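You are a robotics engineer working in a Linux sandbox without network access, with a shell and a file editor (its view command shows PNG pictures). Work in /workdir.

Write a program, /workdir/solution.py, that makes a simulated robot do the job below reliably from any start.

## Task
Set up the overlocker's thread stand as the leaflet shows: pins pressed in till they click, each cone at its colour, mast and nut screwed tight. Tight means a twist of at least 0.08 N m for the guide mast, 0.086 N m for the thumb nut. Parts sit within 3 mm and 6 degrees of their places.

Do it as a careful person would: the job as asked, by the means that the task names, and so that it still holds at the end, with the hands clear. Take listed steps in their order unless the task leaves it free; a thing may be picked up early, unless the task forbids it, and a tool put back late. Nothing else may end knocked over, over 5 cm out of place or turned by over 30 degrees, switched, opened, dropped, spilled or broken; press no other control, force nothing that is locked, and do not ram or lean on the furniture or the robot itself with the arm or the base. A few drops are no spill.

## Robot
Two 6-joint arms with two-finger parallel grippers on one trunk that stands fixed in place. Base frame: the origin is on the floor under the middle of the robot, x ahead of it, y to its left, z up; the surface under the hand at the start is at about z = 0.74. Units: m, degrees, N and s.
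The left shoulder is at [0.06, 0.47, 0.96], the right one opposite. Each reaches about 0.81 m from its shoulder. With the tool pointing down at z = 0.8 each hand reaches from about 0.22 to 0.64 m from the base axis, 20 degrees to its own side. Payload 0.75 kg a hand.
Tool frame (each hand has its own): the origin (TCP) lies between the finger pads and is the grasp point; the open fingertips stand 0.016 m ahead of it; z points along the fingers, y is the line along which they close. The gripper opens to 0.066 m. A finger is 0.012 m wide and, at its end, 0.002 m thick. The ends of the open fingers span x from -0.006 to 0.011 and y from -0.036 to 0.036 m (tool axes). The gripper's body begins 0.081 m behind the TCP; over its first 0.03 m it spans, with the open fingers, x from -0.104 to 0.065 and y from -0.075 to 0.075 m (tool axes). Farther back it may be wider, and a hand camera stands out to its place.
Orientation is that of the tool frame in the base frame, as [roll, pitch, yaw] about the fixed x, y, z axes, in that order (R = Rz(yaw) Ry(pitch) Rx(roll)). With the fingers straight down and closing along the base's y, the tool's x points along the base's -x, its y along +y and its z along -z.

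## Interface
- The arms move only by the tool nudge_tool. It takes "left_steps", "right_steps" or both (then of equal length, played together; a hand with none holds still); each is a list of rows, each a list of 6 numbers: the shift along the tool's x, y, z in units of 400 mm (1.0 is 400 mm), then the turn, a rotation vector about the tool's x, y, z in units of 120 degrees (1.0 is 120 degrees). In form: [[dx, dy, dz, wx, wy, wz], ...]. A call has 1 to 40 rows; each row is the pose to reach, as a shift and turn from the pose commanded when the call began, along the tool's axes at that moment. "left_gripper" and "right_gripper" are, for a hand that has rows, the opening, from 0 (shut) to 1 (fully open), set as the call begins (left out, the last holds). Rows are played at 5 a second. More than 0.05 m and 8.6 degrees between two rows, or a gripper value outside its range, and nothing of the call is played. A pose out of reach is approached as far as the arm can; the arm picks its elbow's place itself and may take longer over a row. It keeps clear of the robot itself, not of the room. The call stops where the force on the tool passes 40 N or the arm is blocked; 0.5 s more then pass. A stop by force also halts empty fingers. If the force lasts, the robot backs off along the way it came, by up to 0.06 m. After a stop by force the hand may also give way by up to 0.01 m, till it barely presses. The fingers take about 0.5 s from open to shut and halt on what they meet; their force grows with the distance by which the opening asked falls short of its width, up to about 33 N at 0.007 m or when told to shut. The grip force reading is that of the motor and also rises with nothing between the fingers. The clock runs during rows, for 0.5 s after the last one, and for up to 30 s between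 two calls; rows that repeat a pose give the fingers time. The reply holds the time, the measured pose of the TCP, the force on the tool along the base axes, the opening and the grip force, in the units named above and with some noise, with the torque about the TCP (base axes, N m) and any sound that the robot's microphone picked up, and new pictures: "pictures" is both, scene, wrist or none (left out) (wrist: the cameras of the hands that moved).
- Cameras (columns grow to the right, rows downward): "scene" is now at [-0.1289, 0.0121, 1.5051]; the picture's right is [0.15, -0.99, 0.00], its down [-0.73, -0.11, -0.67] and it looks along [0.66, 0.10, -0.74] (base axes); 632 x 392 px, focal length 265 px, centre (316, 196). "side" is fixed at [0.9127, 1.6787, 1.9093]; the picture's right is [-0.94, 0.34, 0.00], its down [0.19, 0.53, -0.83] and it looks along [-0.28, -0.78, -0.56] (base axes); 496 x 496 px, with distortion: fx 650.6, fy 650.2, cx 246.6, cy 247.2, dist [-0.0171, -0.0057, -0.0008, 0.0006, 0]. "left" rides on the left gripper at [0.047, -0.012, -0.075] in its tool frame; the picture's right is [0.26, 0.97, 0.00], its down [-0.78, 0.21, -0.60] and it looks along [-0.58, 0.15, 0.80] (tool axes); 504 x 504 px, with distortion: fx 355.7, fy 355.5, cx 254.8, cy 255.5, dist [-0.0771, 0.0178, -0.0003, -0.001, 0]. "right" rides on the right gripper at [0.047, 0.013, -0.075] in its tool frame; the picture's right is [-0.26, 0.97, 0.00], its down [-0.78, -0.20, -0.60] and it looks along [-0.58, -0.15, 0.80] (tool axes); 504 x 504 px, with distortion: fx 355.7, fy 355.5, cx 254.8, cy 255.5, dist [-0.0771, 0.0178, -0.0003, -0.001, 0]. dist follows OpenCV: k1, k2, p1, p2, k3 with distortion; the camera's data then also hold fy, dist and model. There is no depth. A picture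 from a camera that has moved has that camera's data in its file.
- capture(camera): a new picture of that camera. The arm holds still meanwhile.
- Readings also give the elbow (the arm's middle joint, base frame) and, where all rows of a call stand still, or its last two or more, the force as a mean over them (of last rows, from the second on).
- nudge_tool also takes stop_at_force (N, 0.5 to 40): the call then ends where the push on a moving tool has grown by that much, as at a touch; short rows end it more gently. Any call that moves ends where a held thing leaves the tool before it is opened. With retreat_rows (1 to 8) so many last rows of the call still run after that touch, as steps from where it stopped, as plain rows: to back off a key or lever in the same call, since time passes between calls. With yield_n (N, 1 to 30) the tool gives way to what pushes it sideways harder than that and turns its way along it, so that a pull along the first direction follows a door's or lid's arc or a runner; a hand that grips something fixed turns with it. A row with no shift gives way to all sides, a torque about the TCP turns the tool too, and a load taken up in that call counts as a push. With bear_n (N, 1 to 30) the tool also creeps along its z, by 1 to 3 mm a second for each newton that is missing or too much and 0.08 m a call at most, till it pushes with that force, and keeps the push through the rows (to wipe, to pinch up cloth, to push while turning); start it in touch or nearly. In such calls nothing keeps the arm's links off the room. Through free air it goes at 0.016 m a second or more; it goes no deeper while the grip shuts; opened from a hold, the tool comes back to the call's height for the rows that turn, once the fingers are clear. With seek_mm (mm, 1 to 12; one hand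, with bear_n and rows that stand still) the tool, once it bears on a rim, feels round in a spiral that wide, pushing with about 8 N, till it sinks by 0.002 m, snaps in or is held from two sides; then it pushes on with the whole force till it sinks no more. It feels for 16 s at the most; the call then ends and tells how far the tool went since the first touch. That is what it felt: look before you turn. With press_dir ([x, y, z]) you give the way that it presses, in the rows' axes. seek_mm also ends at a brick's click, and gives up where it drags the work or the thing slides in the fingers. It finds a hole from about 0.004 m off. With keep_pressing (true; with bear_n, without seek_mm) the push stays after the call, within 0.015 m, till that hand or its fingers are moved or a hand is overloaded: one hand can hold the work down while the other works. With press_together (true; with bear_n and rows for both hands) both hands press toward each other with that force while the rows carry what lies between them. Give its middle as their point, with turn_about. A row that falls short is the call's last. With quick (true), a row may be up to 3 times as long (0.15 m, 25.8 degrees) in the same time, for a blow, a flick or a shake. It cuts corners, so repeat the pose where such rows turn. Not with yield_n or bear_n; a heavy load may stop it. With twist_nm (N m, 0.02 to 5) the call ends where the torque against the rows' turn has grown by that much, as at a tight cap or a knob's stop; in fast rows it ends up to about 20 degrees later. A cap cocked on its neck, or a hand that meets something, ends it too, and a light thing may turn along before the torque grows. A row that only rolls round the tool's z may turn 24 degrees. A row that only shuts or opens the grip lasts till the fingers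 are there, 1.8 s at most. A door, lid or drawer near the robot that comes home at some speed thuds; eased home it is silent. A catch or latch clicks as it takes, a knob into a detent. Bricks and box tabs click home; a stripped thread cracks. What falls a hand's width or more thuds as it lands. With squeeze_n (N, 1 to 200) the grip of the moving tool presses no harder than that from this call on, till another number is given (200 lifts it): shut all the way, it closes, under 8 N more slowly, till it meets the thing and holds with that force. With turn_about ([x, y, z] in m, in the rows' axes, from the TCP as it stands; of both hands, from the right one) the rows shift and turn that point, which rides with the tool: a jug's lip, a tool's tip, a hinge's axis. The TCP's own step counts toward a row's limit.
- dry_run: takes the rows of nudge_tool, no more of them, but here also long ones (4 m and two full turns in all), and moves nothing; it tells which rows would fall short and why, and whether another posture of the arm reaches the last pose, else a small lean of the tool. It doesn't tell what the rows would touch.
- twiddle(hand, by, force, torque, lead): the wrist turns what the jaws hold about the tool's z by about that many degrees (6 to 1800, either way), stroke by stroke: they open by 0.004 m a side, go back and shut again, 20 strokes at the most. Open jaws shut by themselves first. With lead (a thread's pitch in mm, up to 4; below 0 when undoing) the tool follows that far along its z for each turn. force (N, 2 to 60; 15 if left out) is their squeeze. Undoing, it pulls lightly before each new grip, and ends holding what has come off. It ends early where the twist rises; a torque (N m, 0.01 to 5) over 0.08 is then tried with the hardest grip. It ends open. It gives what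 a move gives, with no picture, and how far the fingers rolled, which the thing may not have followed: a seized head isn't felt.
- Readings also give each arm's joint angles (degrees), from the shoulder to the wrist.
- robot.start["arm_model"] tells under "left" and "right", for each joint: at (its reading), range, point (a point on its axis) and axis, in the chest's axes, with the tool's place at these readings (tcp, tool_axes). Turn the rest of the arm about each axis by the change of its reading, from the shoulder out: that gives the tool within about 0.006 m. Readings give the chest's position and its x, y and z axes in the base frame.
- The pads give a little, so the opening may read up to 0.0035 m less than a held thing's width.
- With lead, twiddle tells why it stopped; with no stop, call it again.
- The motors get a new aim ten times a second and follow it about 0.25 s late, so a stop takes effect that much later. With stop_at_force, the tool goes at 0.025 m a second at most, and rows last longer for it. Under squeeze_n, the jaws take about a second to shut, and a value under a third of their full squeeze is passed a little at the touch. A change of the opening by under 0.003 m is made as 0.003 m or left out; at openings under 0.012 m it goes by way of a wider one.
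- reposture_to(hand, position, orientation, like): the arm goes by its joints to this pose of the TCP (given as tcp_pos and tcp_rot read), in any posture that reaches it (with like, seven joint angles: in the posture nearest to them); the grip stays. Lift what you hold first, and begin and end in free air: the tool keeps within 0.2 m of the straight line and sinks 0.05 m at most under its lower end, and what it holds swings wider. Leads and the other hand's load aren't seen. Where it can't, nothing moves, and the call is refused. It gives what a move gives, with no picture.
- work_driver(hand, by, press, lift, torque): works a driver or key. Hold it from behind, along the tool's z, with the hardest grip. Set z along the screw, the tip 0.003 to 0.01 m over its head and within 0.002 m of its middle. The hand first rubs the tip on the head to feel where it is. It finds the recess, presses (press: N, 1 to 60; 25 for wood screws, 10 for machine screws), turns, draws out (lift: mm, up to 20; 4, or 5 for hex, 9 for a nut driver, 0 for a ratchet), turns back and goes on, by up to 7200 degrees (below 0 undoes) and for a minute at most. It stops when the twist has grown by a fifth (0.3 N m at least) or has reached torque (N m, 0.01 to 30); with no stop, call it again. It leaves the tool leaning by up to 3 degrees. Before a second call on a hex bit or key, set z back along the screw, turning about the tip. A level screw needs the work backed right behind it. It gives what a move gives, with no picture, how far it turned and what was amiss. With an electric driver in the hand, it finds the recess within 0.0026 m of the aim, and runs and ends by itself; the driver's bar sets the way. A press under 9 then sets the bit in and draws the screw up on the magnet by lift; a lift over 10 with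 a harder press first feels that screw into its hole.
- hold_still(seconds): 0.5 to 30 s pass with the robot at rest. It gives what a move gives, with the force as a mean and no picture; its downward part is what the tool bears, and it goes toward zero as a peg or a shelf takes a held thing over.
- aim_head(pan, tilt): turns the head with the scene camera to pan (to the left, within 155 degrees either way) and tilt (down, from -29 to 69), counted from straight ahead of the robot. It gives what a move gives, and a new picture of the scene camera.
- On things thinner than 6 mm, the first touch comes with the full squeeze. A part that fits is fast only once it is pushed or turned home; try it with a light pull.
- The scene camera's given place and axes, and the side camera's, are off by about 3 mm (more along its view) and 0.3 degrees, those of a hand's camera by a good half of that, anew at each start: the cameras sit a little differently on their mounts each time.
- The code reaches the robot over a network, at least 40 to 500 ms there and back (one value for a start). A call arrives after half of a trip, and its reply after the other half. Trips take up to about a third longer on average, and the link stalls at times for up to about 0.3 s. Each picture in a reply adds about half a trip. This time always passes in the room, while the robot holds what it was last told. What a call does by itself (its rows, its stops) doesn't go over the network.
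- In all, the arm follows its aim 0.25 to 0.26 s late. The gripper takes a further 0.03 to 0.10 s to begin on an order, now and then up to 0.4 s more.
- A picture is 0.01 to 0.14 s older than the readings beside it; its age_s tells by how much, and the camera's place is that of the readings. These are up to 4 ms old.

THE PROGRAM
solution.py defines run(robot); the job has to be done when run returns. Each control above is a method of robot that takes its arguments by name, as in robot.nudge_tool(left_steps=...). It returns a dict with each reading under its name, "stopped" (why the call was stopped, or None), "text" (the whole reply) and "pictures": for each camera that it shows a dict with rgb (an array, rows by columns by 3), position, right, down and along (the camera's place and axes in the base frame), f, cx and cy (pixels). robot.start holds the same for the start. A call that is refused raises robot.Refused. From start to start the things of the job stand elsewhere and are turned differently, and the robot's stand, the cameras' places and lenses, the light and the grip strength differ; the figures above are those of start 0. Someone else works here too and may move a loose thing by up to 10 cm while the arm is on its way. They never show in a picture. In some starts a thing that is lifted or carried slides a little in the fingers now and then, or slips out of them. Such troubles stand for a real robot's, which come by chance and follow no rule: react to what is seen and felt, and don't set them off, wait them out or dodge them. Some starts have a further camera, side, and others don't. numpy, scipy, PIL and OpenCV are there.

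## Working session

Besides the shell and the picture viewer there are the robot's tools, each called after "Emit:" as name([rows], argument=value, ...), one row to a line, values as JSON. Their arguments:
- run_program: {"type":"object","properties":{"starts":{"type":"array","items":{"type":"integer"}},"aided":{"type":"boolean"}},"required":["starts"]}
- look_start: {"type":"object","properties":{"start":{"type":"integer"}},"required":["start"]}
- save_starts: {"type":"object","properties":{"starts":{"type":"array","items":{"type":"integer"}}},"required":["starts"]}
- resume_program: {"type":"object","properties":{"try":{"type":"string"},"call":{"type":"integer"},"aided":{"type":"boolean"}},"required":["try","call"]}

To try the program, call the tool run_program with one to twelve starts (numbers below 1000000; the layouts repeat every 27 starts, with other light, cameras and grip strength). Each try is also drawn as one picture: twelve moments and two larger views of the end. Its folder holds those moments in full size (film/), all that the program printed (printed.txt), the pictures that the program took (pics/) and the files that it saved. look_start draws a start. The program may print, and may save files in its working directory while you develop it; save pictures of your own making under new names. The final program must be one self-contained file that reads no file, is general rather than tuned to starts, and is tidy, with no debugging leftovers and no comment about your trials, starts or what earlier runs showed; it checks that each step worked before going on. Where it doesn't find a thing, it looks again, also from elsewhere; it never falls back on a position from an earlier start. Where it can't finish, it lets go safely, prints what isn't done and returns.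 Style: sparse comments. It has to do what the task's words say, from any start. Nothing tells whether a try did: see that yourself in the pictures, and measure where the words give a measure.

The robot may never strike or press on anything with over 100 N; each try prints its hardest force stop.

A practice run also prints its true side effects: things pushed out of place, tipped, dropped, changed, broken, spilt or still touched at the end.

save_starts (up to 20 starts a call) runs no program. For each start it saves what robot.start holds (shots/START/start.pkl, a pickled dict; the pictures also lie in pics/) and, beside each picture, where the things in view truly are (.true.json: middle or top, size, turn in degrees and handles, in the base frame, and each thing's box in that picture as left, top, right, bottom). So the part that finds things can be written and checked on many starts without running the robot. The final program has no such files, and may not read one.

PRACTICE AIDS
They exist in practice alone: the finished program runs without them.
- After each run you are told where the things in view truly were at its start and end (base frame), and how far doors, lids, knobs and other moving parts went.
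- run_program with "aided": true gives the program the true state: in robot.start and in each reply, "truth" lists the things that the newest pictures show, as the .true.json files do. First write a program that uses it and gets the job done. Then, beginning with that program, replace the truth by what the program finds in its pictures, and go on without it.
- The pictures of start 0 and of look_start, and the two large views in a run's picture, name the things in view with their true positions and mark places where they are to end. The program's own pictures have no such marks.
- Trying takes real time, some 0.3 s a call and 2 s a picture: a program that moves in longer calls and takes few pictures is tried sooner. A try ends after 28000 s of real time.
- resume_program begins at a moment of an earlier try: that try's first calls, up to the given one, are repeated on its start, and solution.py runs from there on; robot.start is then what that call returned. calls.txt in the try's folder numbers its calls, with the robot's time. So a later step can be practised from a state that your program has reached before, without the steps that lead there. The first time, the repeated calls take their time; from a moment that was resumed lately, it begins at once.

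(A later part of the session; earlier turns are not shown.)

```bash
cd /workdir; cat src/h_room.py
```

```text
# ---------------------------------------------------------------- knowing the table

SURVEY = np.array([[-19, -40, 115, 2, 86, -101], [-10, -39, 105, 1, 99, -99], [-6, -7, 97, 6, 108, -30],
                   [34, 9, 70, 15, 110, 19], [47, 13, 74, -13, 86, 62], [66, -23, 94, -7, 80, 114]]) * RAD
HOME = np.array([10, -35, 110, 0, 90, 0]) * RAD
KIT = [("mast", None, 1), ("pin", None, 4), ("holder", None, 4), *[("cone", c, 1) for c in COLOURS], ("guide", None, 1), ("nut", None, 1)]


def depth_in(mask):
    return cv2.distanceTransform(mask.astype(np.uint8), cv2.DIST_L2, 5) * CELL


def off_base(pose, points):
    """Distance of points from the outline of the base at the pose."""
    return norm(np.maximum(np.abs(pose.inv()(points)[..., :2]) - [0.15, 0.06], 0))


class Room(Hands):
    """Knows where everything is, and moves the hands among it."""

    def __init__(self, robot):
        super().__init__(robot)
        self.base, self.parts = None, []
        self.fixed, self.clear, self.rack = np.array([[0, 0, 0, 0.01]]), None, None
        self.rng = np.random.default_rng(1)

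    def free_arms(self):
        return [arm for arm in self.arms if arm.held is None]

    def loose(self, kind=None, colour=None):
        return [p for p in self.parts if p.seat is None and kind in (None, p.kind) and colour in (None, p.colour)]

    def seated(self, kind):
        return {p.slot: p for p in self.parts if p.seat is not None and p.kind == kind}

    def set_base(self, pose):
        self.base.pose = pose
        for part in self.parts:
            if part.seat is not None:
                part.pose = pose @ part.seat

    def balls(self, *without):
        return np.vstack([self.fixed] + [p.balls() for p in [self.base, *self.parts] if p is not None and p not in without])

    def other_balls(self, arm):
        other = self.other(arm)
        return arm_balls(other, other.q)

    def space(self, arm, touch=(), without=(), alone=False):
        balls = self.balls(arm.held, *touch, *without)
        if not alone:
            balls = np.vstack([balls, self.other_balls(arm)])
        return Space(arm, balls, np.vstack([np.zeros((0, 4))] + [p.balls() for p in touch]))

    def move(self, arm, goal, opening=None, touch=()):
        """Goes round everything to a tool pose."""
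        load, arm.drift = None if arm.held is None else arm.held.balls(arm.hold), None
        path = self.space(arm, touch).route(goal, max(arm.opening, opening or 0), load)
        if self.follow({arm: path}, **({} if opening is None else {arm.name + "_gripper": opening / OPEN})):
            raise Trouble("the arm was stopped on its way")

    def go_home(self, arm):
        if arm.held is None and np.abs(arm.q - HOME).max() > 5 * RAD:
            self.move(arm, arm.pose(HOME))

    def line(self, arm, goal, step=0.012, **options):
        path = arm.line(goal, step)
        if path is None:
            raise Trouble("a place is out of reach")
        return self.follow({arm: path}, **options)

    def look_from(self, postures):
        """Pictures from postures high over the table, each arm on its own side."""
        views = []
        for joints in zip(*postures.values()):
            if len(joints) == 1 and self.space(*postures).gap(joints[0], OPEN) < 0.03:
                continue
            paths = {arm: self.space(arm, alone=len(postures) == 2).route(arm.pose(q), arm.opening) for arm, q in zip(postures, joints)}
            if len(paths) == 2 and crossing(paths):
                for arm, q in zip(postures, joints):
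                    self.move(arm, arm.pose(q))
            elif self.follow(paths):
                raise Trouble("the arm was stopped on its way")
            views += [self.look(arm) for arm in postures]
        return views

    def postures_over(self, arm, point, n):
        """High postures that look at the point, as unlike each other as calibration wants them."""
        options = []
        for _ in range(3000):
            x, y, heading, tilt, distance, roll = self.rng.uniform([-0.03, -0.03, -0.7, -0.2, 0.3, -1.6], [0.03, 0.03, 0.7, 0.95, 0.55, 1.6])
            pose = arm.aimed(point + [x, y, 0.02], arm.heading(point) + heading, tilt, distance, roll)
            q, hand = arm.solve(pose), pose(HAND_BALLS[:, :3])
            if q is not None and strain(q) < 6 and abs(q[5]) < 2.2 and 1.03 < pose.p[2] < 1.16 and hand[:, 2].min() > 1.05 \
                    and min(pose.p[1] * arm.side, (hand[:, 1] * arm.side).min()) > 0.07:
                options.append((q, arm.camera_jacobian(q) / np.repeat([0.0005, 0.0015], 3)[:, None]))
            if len(options) > 120:
                break
        doubt, chosen = np.diag(CAL_SPREAD ** 2), []
        for _ in range(n if options else 0):
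            q, J = max(options, key=lambda option: np.linalg.slogdet(np.eye(6) + option[1] @ doubt @ option[1].T)[1])
            doubt = np.linalg.inv(np.linalg.inv(doubt) + J.T @ J)
            chosen.append(q)
        return sorted(chosen, key=lambda q: abs(q[5] - arm.q[5])) or [HOME] * n

    def rise(self):
        """The free hands let go of whatever they touch, and go up and home."""
        for arm in sorted(self.free_arms(), key=lambda arm: -arm.pose().p[2]):
            if arm.opening < OPEN - 0.002:
                self.grip(arm, arm.opening + 0.012, 3)
                space, back = self.space(arm), arm.line(arm.pose() @ Pose(-UP * APPROACH))
                if back and space.gap(arm.q, arm.opening) < min(0.015, space.gap(back[-1], arm.opening)):
                    self.follow({arm: back})
            self.go_home(arm)
            if arm.opening < OPEN - 0.002:
                self.grip(arm, OPEN, 1)

    def sight(self, views):
        """Calibrates the arms on the base. Returns its pose, and how often the less lucky hand has seen it."""
        pose, fits = None, []
        for _ in range(2):
            fits = [(view, pose and sight_base(view, pose) or sight_base(view)) for view in views]
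            fits = [(view, fit) for view, fit in fits if fit]
            if fits:
                pose = calibrate(self.arms, [(view, view.pose.inv() @ fit.pose, fit.info) for view, fit in fits],
                                 pose or flat(*fits[0][1].pose.p[:2], fits[0][1].pose.yaw))
                for view in views:
                    view.update()
        note("sight", "".join(v.arm.name[0] for v, _ in fits), pose and (pose.p * 1e3, pose.yaw / RAD))  #D
        return pose, min(sum(view.arm is arm for view, _ in fits) for arm in self.arms)

    def first_look(self):
        for arm in self.arms:
            self.regain_aim(arm, SURVEY[0])
        views = [self.look(arm) for arm in self.arms] + self.look_from({arm: SURVEY[1:] for arm in self.arms})
        for arm in self.arms:
            arm.wood = np.median(np.vstack([tint_of(table_tones(view)) for view in views if view.arm is arm]), 0)
        pose = self.sight(views)[0]
        for _ in range(4):
            point = pose.p if pose else np.r_[self.rng.uniform([0.35, -0.12], [0.55, 0.12]), TABLE]
            views += self.look_from({arm: self.postures_over(arm, point, 4) for arm in self.arms})
            pose, count = self.sight(views)
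            if count >= 4:
                self.base = Part("base", pose)
                self.take_stock(views)
                return self.map_table(views)
        raise Trouble("the base is not to be seen")

    def unhidden(self, part):
        """The part's model without the edges that other things hide."""
        balls = placed(part.pose.inv(), self.balls(part, *[arm.held for arm in self.arms]))

        def model(eye):
            kind, edges = part.model(eye)
            return kind, edges[~hidden(eye, edges[:, :3], balls)]
        return model

    def sitting(self, part, views):
        """The fit of a part on its seat, where it may not be quite home; None if it isn't there."""
        views, model = nearest_views(part, views, 4), self.unhidden(part)
        if not views:
            return None
        changes = lattice((Z, 0.01, 0.002), (ROLL, 0.045, 0.015), (PITCH, 0.045, 0.015)) + Z * 0.004
        fit = Fit(model, views, search(model, views, part.pose, changes)[0], np.r_[0.002, 0.002, 0.003, [0.03] * 3], (4, 2.5))
        if part.kind == "guide" and fit.share < 0.5:
            fit = self.fit_guide(part, views)
        miss = part.pose.to(fit.pose)
        note("  sits", part, fit.count, round(fit.share, 2), miss[:3] * 1e3, miss[3:] / RAD, against(self, part, fit.pose))  #D
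        keep(self, "sits", part, views, fit)  #D
        return fit if fit.count > 12 and fit.share > 0.4 and norm(miss[:2]) < 0.005 else None

    def fit_guide(self, guide, views):
        """Fits the guide on the mast, however it is turned and however far it droops."""
        seat, model = SEATS["guide"][0], self.unhidden(guide)
        starts = [self.base.pose @ seat @ Pose(R=rz(yaw * RAD)) @ Pose().toward(DROOP, share)
                  for yaw in range(0, 360, 10) for share in (0, 0.33, 0.67, 1)]
        guess = max((search(model, views, pose, lattice((YAW, 0.09, 0.011))) for pose in starts), key=lambda found: found[1])[0]
        fit = Fit(model, views, guess, np.array([0.0005, 0.0005, 0.0005, 0.03, 0.03, 0.05]), (6, 4, 2.5))
        if fit.share > 0.5:
            guide.seat = Pose(seat.p, self.base.pose.R.T @ fit.pose.R)
            guide.pose = self.base.pose @ guide.seat
        return fit

    def check_seats(self, views):
        """A part that was not yet fast may have come off, and one that was missed may sit in its place after all."""
        for kind, seats in SEATS.items():
            for slot in range(len(seats)):
                known = self.seated(kind).get(slot)
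                part = known or Part(kind, Pose(), COLOURS[slot] if kind == "cone" else None).put(self.base, slot)
                if not (known and (known.fast or kind in ("holder", "cone"))):
                    there = self.sitting(part, views) and part.has_colour(views)
                    if known and not there:
                        self.parts.remove(part)
                    elif there and not known:
                        self.parts.append(part)
            if len(self.seated(kind)) < len(seats):
                return

    def find_base(self, views=()):
        """Finds the base again, with all that is on it. Returns the views."""
        self.rise()
        views = list(views)
        for n in (1 if views else 2, 2, 3):
            views += self.look_from({arm: self.postures_over(arm, self.base.pose.p, n) for arm in self.free_arms()})
            near = sorted(views, key=lambda view: -shown(view, self.base.pose(BASE_RIM[:, :3])).mean() + norm(view.pose.p - self.base.pose.p))[:4]
            guesses = [self.base.pose] + [g for g in base_guesses(views) if abs(wrap(g.yaw - self.base.pose.yaw)) < np.pi / 2]
            model, spread = self.unhidden(self.base), np.array([0.03, 0.03, 0, 0, 0, 0.2])
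            fit = max((Fit(model, near, guess, spread, (16, 8, 4, 2.5)) for guess in guesses), key=lambda fit: fit.count)
            note("  base found", fit.count, round(fit.share, 2), self.base.pose.to(fit.pose)[[0, 1, 5]] * [1e3, 1e3, 1 / RAD])  #D
            if fit.count > 80 and fit.share > 0.4:
                self.set_base(fit.pose)
                return views
        raise Trouble("the base is not to be seen")

    def look_round(self):
        """Finds everything anew, with more looks at the places where something has changed."""
        places = [part.pose.p for part in self.loose()]
        self.rise()
        for arm in self.free_arms():
            self.regain_aim(arm, HOME)
        views = self.find_base(self.look_from({arm: SURVEY for arm in self.free_arms()}))
        for extra in range(3):
            self.check_seats(views)
            self.take_stock(views)
            dump((self, views), "round%d.pkl" % self.robot.n)  #D
            complete = len(self.parts) == sum(n for _, _, n in KIT)
            if extra == 2 or complete and (extra or not any(part.fallen and part.kind in RODS for part in self.loose())):
                break
            point = max(places or [self.base.pose.p], key=lambda p: min([norm(p - part.pose.p) for part in self.loose() if not part.fallen] + [1]))
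            point = point * [1, 1, 0] + np.r_[self.rng.normal(0, 0.05, 2), TABLE]
            views += self.look_from({arm: self.postures_over(arm, point, 2) for arm in self.free_arms()})

    def floor(self, kind, point):
        """The height over the table at which a part stands at the point."""
        if self.rack is None:
            return RACK_FLOOR * (kind in RODS)
        away = norm((self.rack - point)[:, :2]).min(initial=1)
        if away < 0.03:
            return RACK_FLOOR if kind in RODS and away < 0.008 else RACK_TOP
        return BASE_TOP * (off_base(self.base.pose, point) == 0)

    def take_stock(self, views):
        self.parts = [p for p in self.parts if p.seat is not None or any(p is arm.held for arm in self.arms)]
        for kind, colour, n in KIT:
            guesses = candidates(views, kind, colour, n + 4) if self.count(kind, colour) < n else []
            if kind != "guide":
                guesses = [(score, pose.moved(UP * self.floor(kind, pose.p))) for score, pose in guesses]
            self.enlist(views, kind, colour, n, guesses, 0.55 if self.rack is not None else 0)
        for kind, colour, n in KIT:
            if self.count(kind, colour) < n and self.rack is not None and kind != "guide":
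                open_ = depth_in(depth_in(~self.clear) < 0.05) > 0.056
                for part in self.parts:
                    open_ &= norm((GRID - part.balls()[:, :3].mean(0))[..., :2]) > 0.02
                self.enlist(views, kind, colour, n, strays(views, kind, colour, open_), 0.4)
        note("stock", [(str(p), (p.pose.p * 1e3).round().tolist(), round(p.pose.lean / RAD)) for p in self.loose()])  #D

    def count(self, kind, colour):
        return sum((p.kind, p.colour) == (kind, colour) for p in self.parts)

    def enlist(self, views, kind, colour, n, guesses, share):
        """Takes the guesses that fit best into the list of parts, till it holds n of the kind."""
        found = []
        for score, pose in guesses:
            part = Part(kind, pose, colour)
            fit = locate(part, views, 0.008)
            if fit and fit.share > share and score + fit.share > (1.4 if kind == "guide" else 0.9):
                part.pose = fit.pose
                found.append((score + fit.share, part))
        for _, part in sorted(found, key=lambda f: -f[0]):
            alike = [p.balls()[:, :3] for p in self.parts if p.kind == kind or kind == "pin" and p.kind == "mast"]
            middle = part.balls()[:, :3].mean(0)
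            if self.count(kind, colour) < n and all(norm(balls - middle).min() > 0.025 for balls in alike):
                self.parts.append(part)

    def map_table(self, views):
        """Works out where the table is clear, and what else stands on it."""
        taken, wooden = off_base(self.base.pose, GRID) < 0.028, np.zeros(GRID.shape[:2], bool)
        for part in self.loose():
            away = norm((GRID - part.pose.p)[..., :2])
            if part.kind in STANDING:
                taken |= away < RADIUS[part.kind] + (0.03 if part.kind == "cone" else 0.02)
            else:
                wooden |= away < (0.22 if part.kind == "guide" else 0.06)
        table = cv2.medianBlur((taken | (level_map(views, "wood", 0)[0] > 0.2)).astype(np.uint8), 5) > 0
        self.clear = table & (taken | ~wooden | (cv2.blur(level_map(views, "busy", 0.006)[0], (2, 2)) < 0.3))
        beyond = cv2.morphologyEx((~table & (GRID[..., 0] > 0.5) & (abs(GRID[..., 1]) < 0.55)).astype(np.uint8), cv2.MORPH_OPEN, np.ones((9, 9)))
        depth, cells = depth_in(beyond)[::5, ::8], GRID[::5, ::8]
        near = (depth > 0.008) & (depth < 0.12)
        fixed = [np.c_[cells[near] + (TABLE + 3 * (depth[near, None] - 0.014)) * UP, np.full(near.sum(), 0.022)]]
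        self.rack = np.array([part.pose.p for part in self.loose() if part.kind in RODS]).reshape(-1, 3)
        for hole in self.rack:
            ring = circle(hole * [1, 1, 0] + UP * (TABLE + 0.014), 0.022, 8)[:, :3]
            fixed.append(np.c_[ring, np.full(8, 0.014)])
            self.clear &= norm((GRID - hole)[..., :2]) > 0.03
        self.fixed = np.vstack(fixed)

    def base_in_place(self, view):
        fit = Fit(base_model, [view], self.base.pose, np.array([0.003, 0.003, 0.001, 0.002, 0.002, 0.02]), (8, 4, 2.5))
        note("  base", fit.count, round(fit.share, 2), self.base.pose.to(fit.pose) * 1e3)  #D
        return fit.count > 12 and fit.share > 0.4

    def spots(self, part, yaw, keep_off=False):
        """Points of the table with room for a part, and how much room is left round it there."""
        free = self.clear & (off_base(self.base.pose, GRID) > 0) & np.logical_not(keep_off)
        for other in self.loose():
            for ball in other.balls()[::2] if other is not part else ():
                free &= norm((GRID - ball[:3])[..., :2]) > ball[3] + CELL
        depth, points = depth_in(np.pad(free, 1))[1:-1, 1:-1], GRID[::3, ::3][free[::3, ::3]] + UP * TABLE
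        room = np.min([depth[cell_of(points + ball[:3])] - ball[3] for ball in part.balls(Pose(R=rz(yaw))) if ball[2] < 0.01], 0)
        return points[room > 0.01], room[room > 0.01]

    def plan_shift(self):
        """The best pull of the base toward easy reach: the poses on the way, and the parts that stand there."""
        depth, standing = depth_in(np.pad(self.clear, 1))[1:-1, 1:-1], [p for p in self.loose() if p.kind in STANDING]
        places, radii = np.array([p.pose.p for p in standing]), np.array([RADIUS[p.kind] for p in standing])
        best = remoteness(self.base.pose, self.arms), [], []
        for shift in lattice((X, 0.26, 0.008), (Y, 0.2, 0.008))[:, :3]:
            effort = min(pull_cost(arm, self.base.pose(STUD), shift) for arm in self.arms)
            poses = dragged(self.base.pose, shift) if effort < best[0] else [self.base.pose]
            cost = 0.5 + remoteness(poses[-1], self.arms) + 8 * norm(shift) + 0.5 * effort
            if cost < best[0]:
                margin = 0.006 + 0.05 * norm(shift)
                room = min(depth[cell_of(pose(BASE_RIM[:, :3]))].min() for pose in poses[2:] or poses)
                gaps = np.min([off_base(pose, places) for pose in poses[2:] or poses], 0) - radii
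                cost += (gaps < margin).sum() * 0.7 + (max(margin - room, 0) / 0.006) ** 2 + (np.inf if room == 0 else 0)
                best = min(best, (cost, poses, [p for p, gap in zip(standing, gaps) if gap < margin]), key=first)
        return best[1:]


def pull_cost(arm, stud, shift):
    """An arm can only draw the base in, more or less toward its shoulder."""
    slant = np.arccos(-0.999 * unit(shift) @ rz(arm.heading(stud + shift))[:, 0]) / RAD
    return (slant / 45) ** 4 if slant < 66 and norm((stud - arm.shoulder)[:2]) < 0.715 else np.inf


def dragged(pose, shift, steps=8):
    """The poses that the base passes through when it is pulled by its stud."""
    poses, stud = [], STUD * [1, 1, 0]
    for _ in range(steps):
        arm = pose.R @ stud
        R = rz(cross(arm, shift / steps)[2] / 0.023) @ pose.R
        poses.append(pose := Pose(pose(stud) + shift / steps - R @ stud, R))
    return poses


def remoteness(pose, arms):
    """The cost of the base's place: the left arm has to reach the holes, and either arm the stud from above."""
    stud, holes = pose(STUD)[:2], pose(HOLES)[:, :2]
    left, right = (arm.shoulder[:2] for arm in arms)
    behind = (unit(holes - stud) * unit(holes - left)).sum(1) > 0.7
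    over = [(min(norm(stud - left), norm(stud - right)) - 0.485) / 0.018, (norm(stud - left) - 0.57) / 0.03,
            ((norm(holes - left) + 0.02 * behind).max() - 0.65) / 0.02]
    return (np.maximum(over, 0) ** 2).sum()
```

```bash
cd /workdir; cat src/d_parts.py src/f_plan.py
```

```text
# ---------------------------------------------------------------- the parts, each with its origin under its middle

COLOURS = ("yellow", "green", "red", "blue")
BASE_TOP = 0.018
HOLES = np.array([[x, -0.016, BASE_TOP] for x in (-0.108, -0.036, 0.036, 0.108)])
STUD = np.array([0.0, 0.042, BASE_TOP])


def base_edges(inner):
    z = BASE_TOP
    edges = [segment((0.15, -0.06, z), (0.15, 0.06, z), 24), segment((0.15, 0.06, z), (-0.15, 0.06, z), 56),
             segment((-0.15, 0.06, z), (-0.15, -0.06, z), 24)]
    for a, b in np.r_[-0.15, np.c_[HOLES[:, 0] - 0.016, HOLES[:, 0] + 0.016].ravel(), 0.15].reshape(-1, 2):
        edges.append(segment((a + 0.002, -0.06, z), (b - 0.002, -0.06, z), 7))
    for hole in HOLES if inner else ():
        a, b = hole[0] - 0.016, hole[0] + 0.016
        edges += [circle(hole, 0.0043, 14, -1), segment((a, -0.059, z), (a, -0.049, z), 4),
                  segment((a + 0.001, -0.048, z), (b - 0.001, -0.048, z), 8), segment((b, -0.049, z), (b, -0.059, z), 4)]
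    return np.vstack(edges)


BASE_RIM, BASE_EDGES = base_edges(False), base_edges(True)


def base_rim(eye):
    return "white", BASE_RIM


def base_model(eye):
    return "white", BASE_EDGES


BAR = -0.058
GUIDE_TOP = 0.012
GUIDE_CORNERS = [(0.007, -0.011), (0.007, BAR + 0.008), (0.125, BAR + 0.008), (0.125, BAR - 0.008)]
GUIDE_CORNERS += [(-x, y) for x, y in GUIDE_CORNERS[::-1]]
HUB = circle(UP * GUIDE_TOP, 0.012, 24)
GUIDE_EDGES = np.vstack([segment((*b, GUIDE_TOP), (*a, GUIDE_TOP), int(norm(np.subtract(a, b)) / 0.005) + 2)
                         for a, b in zip(GUIDE_CORNERS, GUIDE_CORNERS[1:])]
                        + [HUB[HUB[:, 1] > -0.009], circle(UP * GUIDE_TOP, 0.0033, 12, -1)])

SEATS = {
    "mast": [Pose(STUD)],
    "pin": [Pose(hole - UP * 0.014) for hole in HOLES],
    "holder": [Pose(hole) for hole in HOLES],
    "cone": [Pose(hole + UP * 0.0035) for hole in HOLES],
    "guide": [Pose(STUD + UP * 0.2)],
    "nut": [Pose(STUD + UP * (0.2 + GUIDE_TOP))],
}

# The round parts: height and radius along the side, and the rims that show.
PROFILES = {
    "pin": [(0, 0.0025), (0.0017, 0.004), (0.0888, 0.004), (0.09, 0.0028)],
    "mast": [(0, 0.011), (0.036, 0.011), (0.036, 0.0062), (0.195, 0.0062), (0.195, 0.0105), (0.2, 0.0105), (0.2, 0.0028), (0.224, 0.0028)],
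    "holder": [(0, 0.028), (0.003, 0.028), (0.003, 0.0205), (0.032, 0.018), (0.034, 0.015)],
    "cone": [(0, 0.027), (0.007, 0.0293), (0.095, 0.0205), (0.098, 0.0152), (0.105, 0.0152)],
    "nut": [(0, 0.012), (0.004, 0.012), (0.004, 0.015), (0.018, 0.015), (0.018, 0.013), (0.02, 0.013)],
}
LENGTH = {kind: profile[-1][0] for kind, profile in PROFILES.items()}
RADIUS = {kind: max(r for _, r in profile) for kind, profile in PROFILES.items()}
RODS, STANDING = ("mast", "pin"), ("holder", "cone", "nut")
RIMS = {
    "pin": [(0.0017, 0.004), (0.0892, 0.0036)],
    "mast": [(0, 0.011), (0.036, 0.011), (0.195, 0.0105), (0.2, 0.0105), (0.2235, 0.0024)],
    "holder": [(0, 0.028), (0.003, 0.028), (0.034, 0.0044)],
    "cone": [(0.007, 0.0293), (0.095, 0.0205), (0.098, 0.0152), (0.105, 0.0152), (0.105, 0.0122)],
    "nut": [(0, 0.012), (0.004, 0.015), (0.018, 0.015), (0.02, 0.013)],
}


def outline(kind, eye):
    """The edges of a round part that show from the eye."""
    profile = np.array(PROFILES[kind])
    edges = [circle(UP * z, r, int(10 + r * 800)) for z, r in RIMS[kind]]
    for (z0, r0), (z1, r1) in zip(profile, profile[1:]):
        if z1 - z0 > 0.01:
            c = (r0 + (r1 - r0) * (eye[2] - z0) / (z1 - z0)) / (np.hypot(eye[0], eye[1]) + 1e-6)
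            for side in (1, -1) if abs(c) < 1 else ():
                out = rz(np.arctan2(eye[1], eye[0]) + side * np.arccos(c))[:, 0]
                edges.append(segment(out * r0 + UP * z0, out * r1 + UP * z1, int(4 + (z1 - z0) / 0.006)))
    edges = np.vstack(edges)
    ray = edges[:, None, :3] + unit(eye - edges[:, :3])[:, None] * np.geomspace(0.0007, 0.15, 30)[:, None]
    inside = norm(ray[..., :2]) < np.interp(ray[..., 2], *profile.T, left=0, right=0) - 0.0002
    return edges[~inside.any(1)]


# Until the nut clamps it, the guide hangs on the mast with its bar a little down.
DROOP = Pose(UP * 0.0008, rx(6.3 * RAD))


def mast_model(eye):
    edges = outline("mast", eye)
    return "rgb", edges[edges[:, 2] > 0.1]


def stud_model(eye):
    edges, hub = outline("mast", eye), HUB[HUB[:, 1] > -0.009]
    return "rgb", np.vstack([edges[edges[:, 2] > 0.2145], np.c_[DROOP(hub[:, :3]) + UP * 0.2, hub[:, 3:]]])


def balls_of(kind):
    """Balls (place, radius) that fill a part."""
    if kind == "base":
        return np.array([(x, y, 0.009, 0.01) for x in np.linspace(-0.142, 0.142, 21) for y in np.linspace(-0.052, 0.052, 9)]
                        + [(*STUD[:2], 0.028, 0.004)])
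    if kind == "guide":
        return np.array([(x, BAR, 0.006, 0.009) for x in np.linspace(-0.118, 0.118, 21)]
                        + [(0, y, 0.006, 0.009) for y in np.linspace(-0.048, 0.004, 6)])
    z, r = np.array(PROFILES[kind]).T
    if r.max() < 0.012:
        heights = np.linspace(0.004, z[-1] - 0.002, int(z[-1] / 0.006))
        return np.c_[heights[:, None] * UP, np.interp(heights, z, r)]
    rings = [circle(UP * h, np.interp(h - 0.003, z, r) - 0.003, 12)[:, :3] for h in np.linspace(0.004, z[-1] - 0.003, int(z[-1] / 0.012) + 2)]
    return np.c_[np.vstack(rings), np.full(12 * len(rings), 0.004)]


BALLS = {kind: balls_of(kind) for kind in ("base", "guide", *PROFILES)}


class Part:
    def __init__(self, kind, pose, colour=None):
        self.kind, self.pose, self.colour = kind, pose, colour
        self.seat = self.slot = None
        self.fast = False

    def __str__(self):
        return f"{self.colour} {self.kind}" if self.colour else self.kind

    @property
    def fallen(self):
        return self.pose.lean > 9 * RAD

    @property
    def lying(self):
        return self.pose.lean > 45 * RAD

    def width(self, height):
        return 0.014 if self.kind == "guide" else 2 * np.interp(height, *np.transpose(PROFILES[self.kind]))

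    def put(self, base, slot):
        """Notes that the part sits in a place on the base."""
        self.slot, self.seat = slot, SEATS[self.kind][slot] @ (DROOP if self.kind == "guide" else Pose())
        self.pose = base.pose @ self.seat
        return self

    def has_colour(self, views):
        return not self.colour or share_of(nearest_views(self, views), self.colour, self.pose(np.outer([0.02, 0.035, 0.05], UP))) > 0.25

    def balls(self, pose=None):
        return placed(pose or self.pose, BALLS[self.kind])

    def model(self, eye):
        if self.kind in ("base", "guide"):
            return "white", BASE_EDGES if self.kind == "base" else GUIDE_EDGES
        return "rgb", outline(self.kind, eye)

    def above(self, height):
        """The model with only its edges above a height."""
        def model(eye):
            kind, edges = self.model(eye)
            return kind, edges[edges[:, 2] >= height]
        return model


# ---------------------------------------------------------------- planning

FINGER_PLANES = np.unique(ConvexHull(FINGER).equations.round(6), axis=0)
BODY_CORNERS = np.array([[box[i, 0], box[j, 1], box[k, 2]] for box in BODY for i, j, k in np.ndindex(2, 2, 2)])
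HAND_BALLS = np.array([(0, y, -0.086, 0.03) for y in np.linspace(-0.06, 0.06, 5)] + [(0.04, 0, -0.083, 0.036)]
                      + [(x, 0, -0.116, 0.036) for x in (-0.09, -0.05)] + [(0, 0, z, 0.042) for z in (-0.13, -0.17, -0.21)])
FINGER_BALLS = np.array([(0.004, 0.002, 0.008, 0.009), (0.002, 0.006, -0.01, 0.016), (0, 0.014, -0.04, 0.03)])


FINGER_POINTS = np.vstack([FINGER[:-4] + (FINGER[4:] - FINGER[:-4]) * k for k in (0, 0.33, 0.67, 1)])
# The robot keeps its hands off its own platform, whose upper front edge runs along y through this x and z.
PLATFORM = np.array([0.18, 0.836])


def off_platform(arm, q, opening):
    points = np.vstack([BODY_CORNERS, *[(FINGER_POINTS + [0, opening / 2, 0]) * [1, side, 1] for side in (1, -1)]])
    return (arm.chain(q)[0](points)[:, ::2] - PLATFORM).max(1).min()


def arm_balls(arm, q):
    tool, (_, _, elbow, wrist, _, _) = arm.pose(q), arm.chain(q)[1]
    fingers = [(FINGER_BALLS + [0, arm.opening / 2, 0, 0]) * [1, side, 1, 1] for side in (1, -1)]
    links = np.vstack([np.linspace(wrist, elbow, 8), np.linspace(elbow, arm.shoulder, 6)])
    return np.vstack([placed(tool, np.vstack([HAND_BALLS, *fingers])), np.c_[links, np.full(len(links), 0.05)]])


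def crossing(paths):
    """Whether two arms would come close if they ran their paths at once."""
    (a, ours), (b, theirs) = paths.items()
    return any(Space(a, arm_balls(b, theirs[min(k, len(theirs) - 1)])).apart(ours[min(k, len(ours) - 1)], OPEN) < 0.05
               for k in range(max(len(ours), len(theirs))))


def strain(q):
    """The cost of a posture: near full stretch, a straight wrist and the joints' ends, the arm obeys badly."""
    margin = np.minimum(q - JOINT_LOW, JOINT_HIGH - q)[[0, 1, 3, 4, 5]]
    short = np.r_[(62 * RAD - q[2]) / (10 * RAD), (30 * RAD - q[4]) / (8 * RAD), (10 * RAD - margin) / (5 * RAD), q[2] / (8 * RAD) - 17]
    return (np.maximum(short, 0) ** 2).sum() + (q[3] / (60 * RAD)) ** 2 + (q[5] / (200 * RAD)) ** 2


class Space:
    """The room an arm has: balls to keep clear of, and balls that only its fingers may touch."""

    def __init__(self, arm, balls, touch=np.zeros((0, 4))):
        self.arm, self.balls = arm, np.vstack([balls, touch])
        self.firm = np.arange(len(self.balls)) < len(balls)

    def gap(self, q, opening, load=None):
        """The least distance of the hand, the forearm or a load's balls from the table or anything on it."""
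        tool = self.arm.pose(q)
        tips = tool.p[2] + (FINGER[:, ::2] @ tool.R[2, ::2]).min() - abs(tool.R[2, 1]) * (opening / 2 + 0.004)
        gaps = [self.apart(q, opening), tool(BODY_CORNERS)[:, 2].min() - TABLE, 3 * (tips - TABLE),
                3 * off_platform(self.arm, q, opening)]
        if load is not None:
            load = placed(tool, load[::len(load) // 40 + 1])
            near = self.balls[self.firm & (norm(self.balls[:, :3] - load[:, :3].mean(0)) < 0.18 + self.balls[:, 3])]
            gaps += [(norm(load[:, None, :3] - near[:, :3]) - load[:, 3:] - near[:, 3]).min(initial=1), (load[:, 2] - load[:, 3]).min() - TABLE]
        return min(gaps)

    def apart(self, q, opening):
        """The least distance of the hand or the forearm from the balls; the fingers' counts double."""
        tool, (elbow, wrist) = self.arm.pose(q), self.arm.chain(q)[1][2:4]
        points, radii = self.balls[:, :3], self.balls[:, 3]
        along = np.clip((points - wrist) @ (elbow - wrist) / FOREARM ** 2, 0, 1)
        gaps = [(norm(points - wrist - along[:, None] * (elbow - wrist)) - radii).min() - 0.042]
        p = (points - tool.p) @ tool.R
        near = norm(p + Z[:3] * 0.08) < 0.23 + radii
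        if near.any():
            p, r = p[near], radii[near]
            outside = np.maximum(np.abs(p[:, None] - BODY.mean(1)) - (BODY[:, 1] - BODY[:, 0]) / 2, 0)
            p[:, 1] = np.abs(p[:, 1]) - opening / 2
            finger = (p @ FINGER_PLANES[:, :3].T + FINGER_PLANES[:, 3]).max(1) - r
            gaps += [(norm(outside).min(1) - r).min(), 2 * finger[self.firm[near]].min(initial=1)]
        return min(gaps)

    def cost(self, poses, opening, near=None):
        """How awkward it is to take these poses one after another; infinite if it can't be done."""
        joints = []
        for pose in poses:
            joints.append(near := self.arm.solve(pose, near))
            if near is None:
                return np.inf
        gap = min(self.gap(q, opening) for q in joints)
        failed = sum(norm(pose.p - poses[0].p) < 0.12 and norm(pose.to(poses[0])[3:]) < 20 * RAD for pose in self.arm.failed)
        return max(map(strain, joints)) + (max(0.025 - gap, 0) / 0.008) ** 2 + 3 * failed if gap > 0.004 else np.inf

    def route(self, goal, opening, load=None):
        """A joint path to the goal pose that keeps clear. With a load the hand keeps its tilt on the way."""
        arm, rng = self.arm, np.random.default_rng(0)
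        ends = [arm.q, arm.solve(goal)]
        if ends[1] is None or self.gap(ends[1], opening, load) < 0:
            raise Trouble("a place is out of reach")
        margins = [min(0.8 * g, g - 0.002) for g in (self.gap(q, opening, load) for q in ends)]

        def far(a, b):
            return np.abs(a - b) @ [0.4, 0.4, 0.3, 0.15, 0.15, 0.08]

        def leg(a, b):
            path = arm.sweep(b, a) if load is None else arm.line(arm.pose(b), 0.025, a)
            if path is None or far(path[-1], b) > 0.001:
                return None
            for q in rng.permutation([q for u, v in zip([a] + path, path) for q in ((u + v) / 2, v)]):
                need = min(0.03, *(margin + 0.08 * far(q, end) for margin, end in zip(margins, ends)))
                if q[2] > max(145 * RAD, ends[0][2], ends[1][2]) or self.gap(q, opening, load) < need:
                    return None
            return path

        def shortened(vias):
            for k in range(len(vias) - 1, 0, -1):
                if path := leg(vias[0], vias[k]):
                    return path + shortened(vias[k:])
            return []

        if path := leg(*ends):
            return path
        trees = [[ends[:1]], [ends[1:]]]
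        for k in range(3000):
            side = int(len(trees[0]) > len(trees[1])) if k % 3 else k % 2
            vias = trees[side][int(len(trees[side]) * rng.uniform() ** 2)]
            pose = arm.pose(vias[-1])
            back = level(arm.shoulder - pose.p) * 0.02 + UP * 0.04 - pose.axis * 0.02
            q = arm.solve(pose.moved((back + rng.normal(0, 0.04, 3)) * rng.uniform(0.4, 2), UP * rng.normal(0, min(k / 100, 0.5))))
            if q is not None and strain(q) < max(6, strain(vias[-1])) and leg(vias[-1], q):
                trees[side].append(vias + [q])
                for rest in sorted(trees[1 - side], key=lambda rest: far(rest[-1], q) + 0.1 * len(rest))[:3]:
                    chain = (vias + [q] + rest[::-1])[::1 - 2 * side]
                    if leg(q, rest[-1]) and (path := shortened(chain)) and far(path[-1], ends[1]) < 0.001:
                        return path
        raise Trouble("there is no clear way")

    def viewpoint(self, points, distance, opening, screens, other=None, pitch=45 * RAD):
        """A tool pose whose camera sees the points past the screens, if possible across the line from another eye."""
        arm, point, options = self.arm, points.mean(0), []
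        for heading in arm.heading(point) + np.arange(-90, 91, 15) * RAD:
            for tilt in np.arange(-15, 46, 10) * RAD:
                for far in (1, 1.3, 1.7):
                    pose = arm.aimed(point, heading, tilt, distance * far)
                    q = arm.solve(pose)
                    if q is not None:
                        sight = unit(point - pose(arm.mount.p))
                        cost = 0.3 * strain(q) + 3 * (far - 1) + ((np.arcsin(-sight[2]) - pitch) / (20 * RAD)) ** 2 + 0.5 * np.abs(q - arm.q).max()
                        options.append((cost + (0 if other is None else 14 * (level(sight) @ level(point - other)) ** 2), q, pose))
        best = np.inf, None
        for cost, q, pose in sorted(options, key=first):
            if cost < best[0] and self.gap(q, opening) > 0.03:
                cost += 12 * hidden(pose(arm.mount.p), points, screens).mean()
                best = min(best, (cost, pose), key=first)
        return best[1]


# For each kind: height of the grip, opening before, squeeze, best tilt, lift off its place and way down to its seat.
Handling = namedtuple("Handling", "height opening squeeze tilt lift drop")
HANDLING = {
    "mast": Handling(0.135, 0.036, 200, 45, 0.04, 0.014),
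    "pin": Handling(0.074, 0.024, 200, 35, 0.04, 0.014),
    "holder": Handling(0.021, 0.058, 15, 15, 0.03, 0.076),
    "cone": Handling(0.076, 0.066, 14, 25, 0.03, 0.073),
    "guide": Handling(0.008, 0.028, 200, 0, 0.04, 0.024),
    "nut": Handling(0.012, 0.05, 200, 40, 0.03, 0.012),
}
HEADINGS = np.arange(-180, 180, 12) * RAD
APPROACH = 0.045


def grips(part):
    """Ways to hold a part, as (cost, tool pose in the part's axes). One that lies is taken more from its side."""
    how = HANDLING[part.kind]
    spots, tilts = [(UP * how.height, 0.0, 0)], [(((t - how.tilt) / 20) ** 2, t) for t in range(-35, 56, 10)]
    if part.lying:
        tilts = [(((abs(t) - 45) / 25) ** 2 + (t < 0), t) for t in range(-95, 96, 5) if abs(t) > 35]
    elif part.kind == "guide":
        spots = [((0, -0.035, how.height), h * RAD, 0) for h in (90, -90)]
        spots += [((x, BAR, how.height), h * RAD, 2) for x in (-0.021, 0.021) for h in (0, 180)]
        tilts = [((t / 20) ** 2, t) for t in range(-35, 56, 5)]
    return [(cost + extra, Pose(point, tool_axes(heading, tilt * RAD)) @ Pose(-PAD))
            for point, heading, extra in spots for cost, tilt in tilts]


def best_turn(space, kind, grip, pose, rise):
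    """The cheapest tool pose for a grip on a part at the pose, which the hand also rises from."""
    best = np.inf, None
    for heading in (0,) if kind == "guide" else HEADINGS:
        tool = pose @ Pose(R=rz(heading)) @ grip
        poses = [tool, tool.moved(-tool.axis * APPROACH), tool.moved(UP * rise)]
        best = min(best, (space.cost(poses, HANDLING[kind].opening), tool), key=first)
    return best
```

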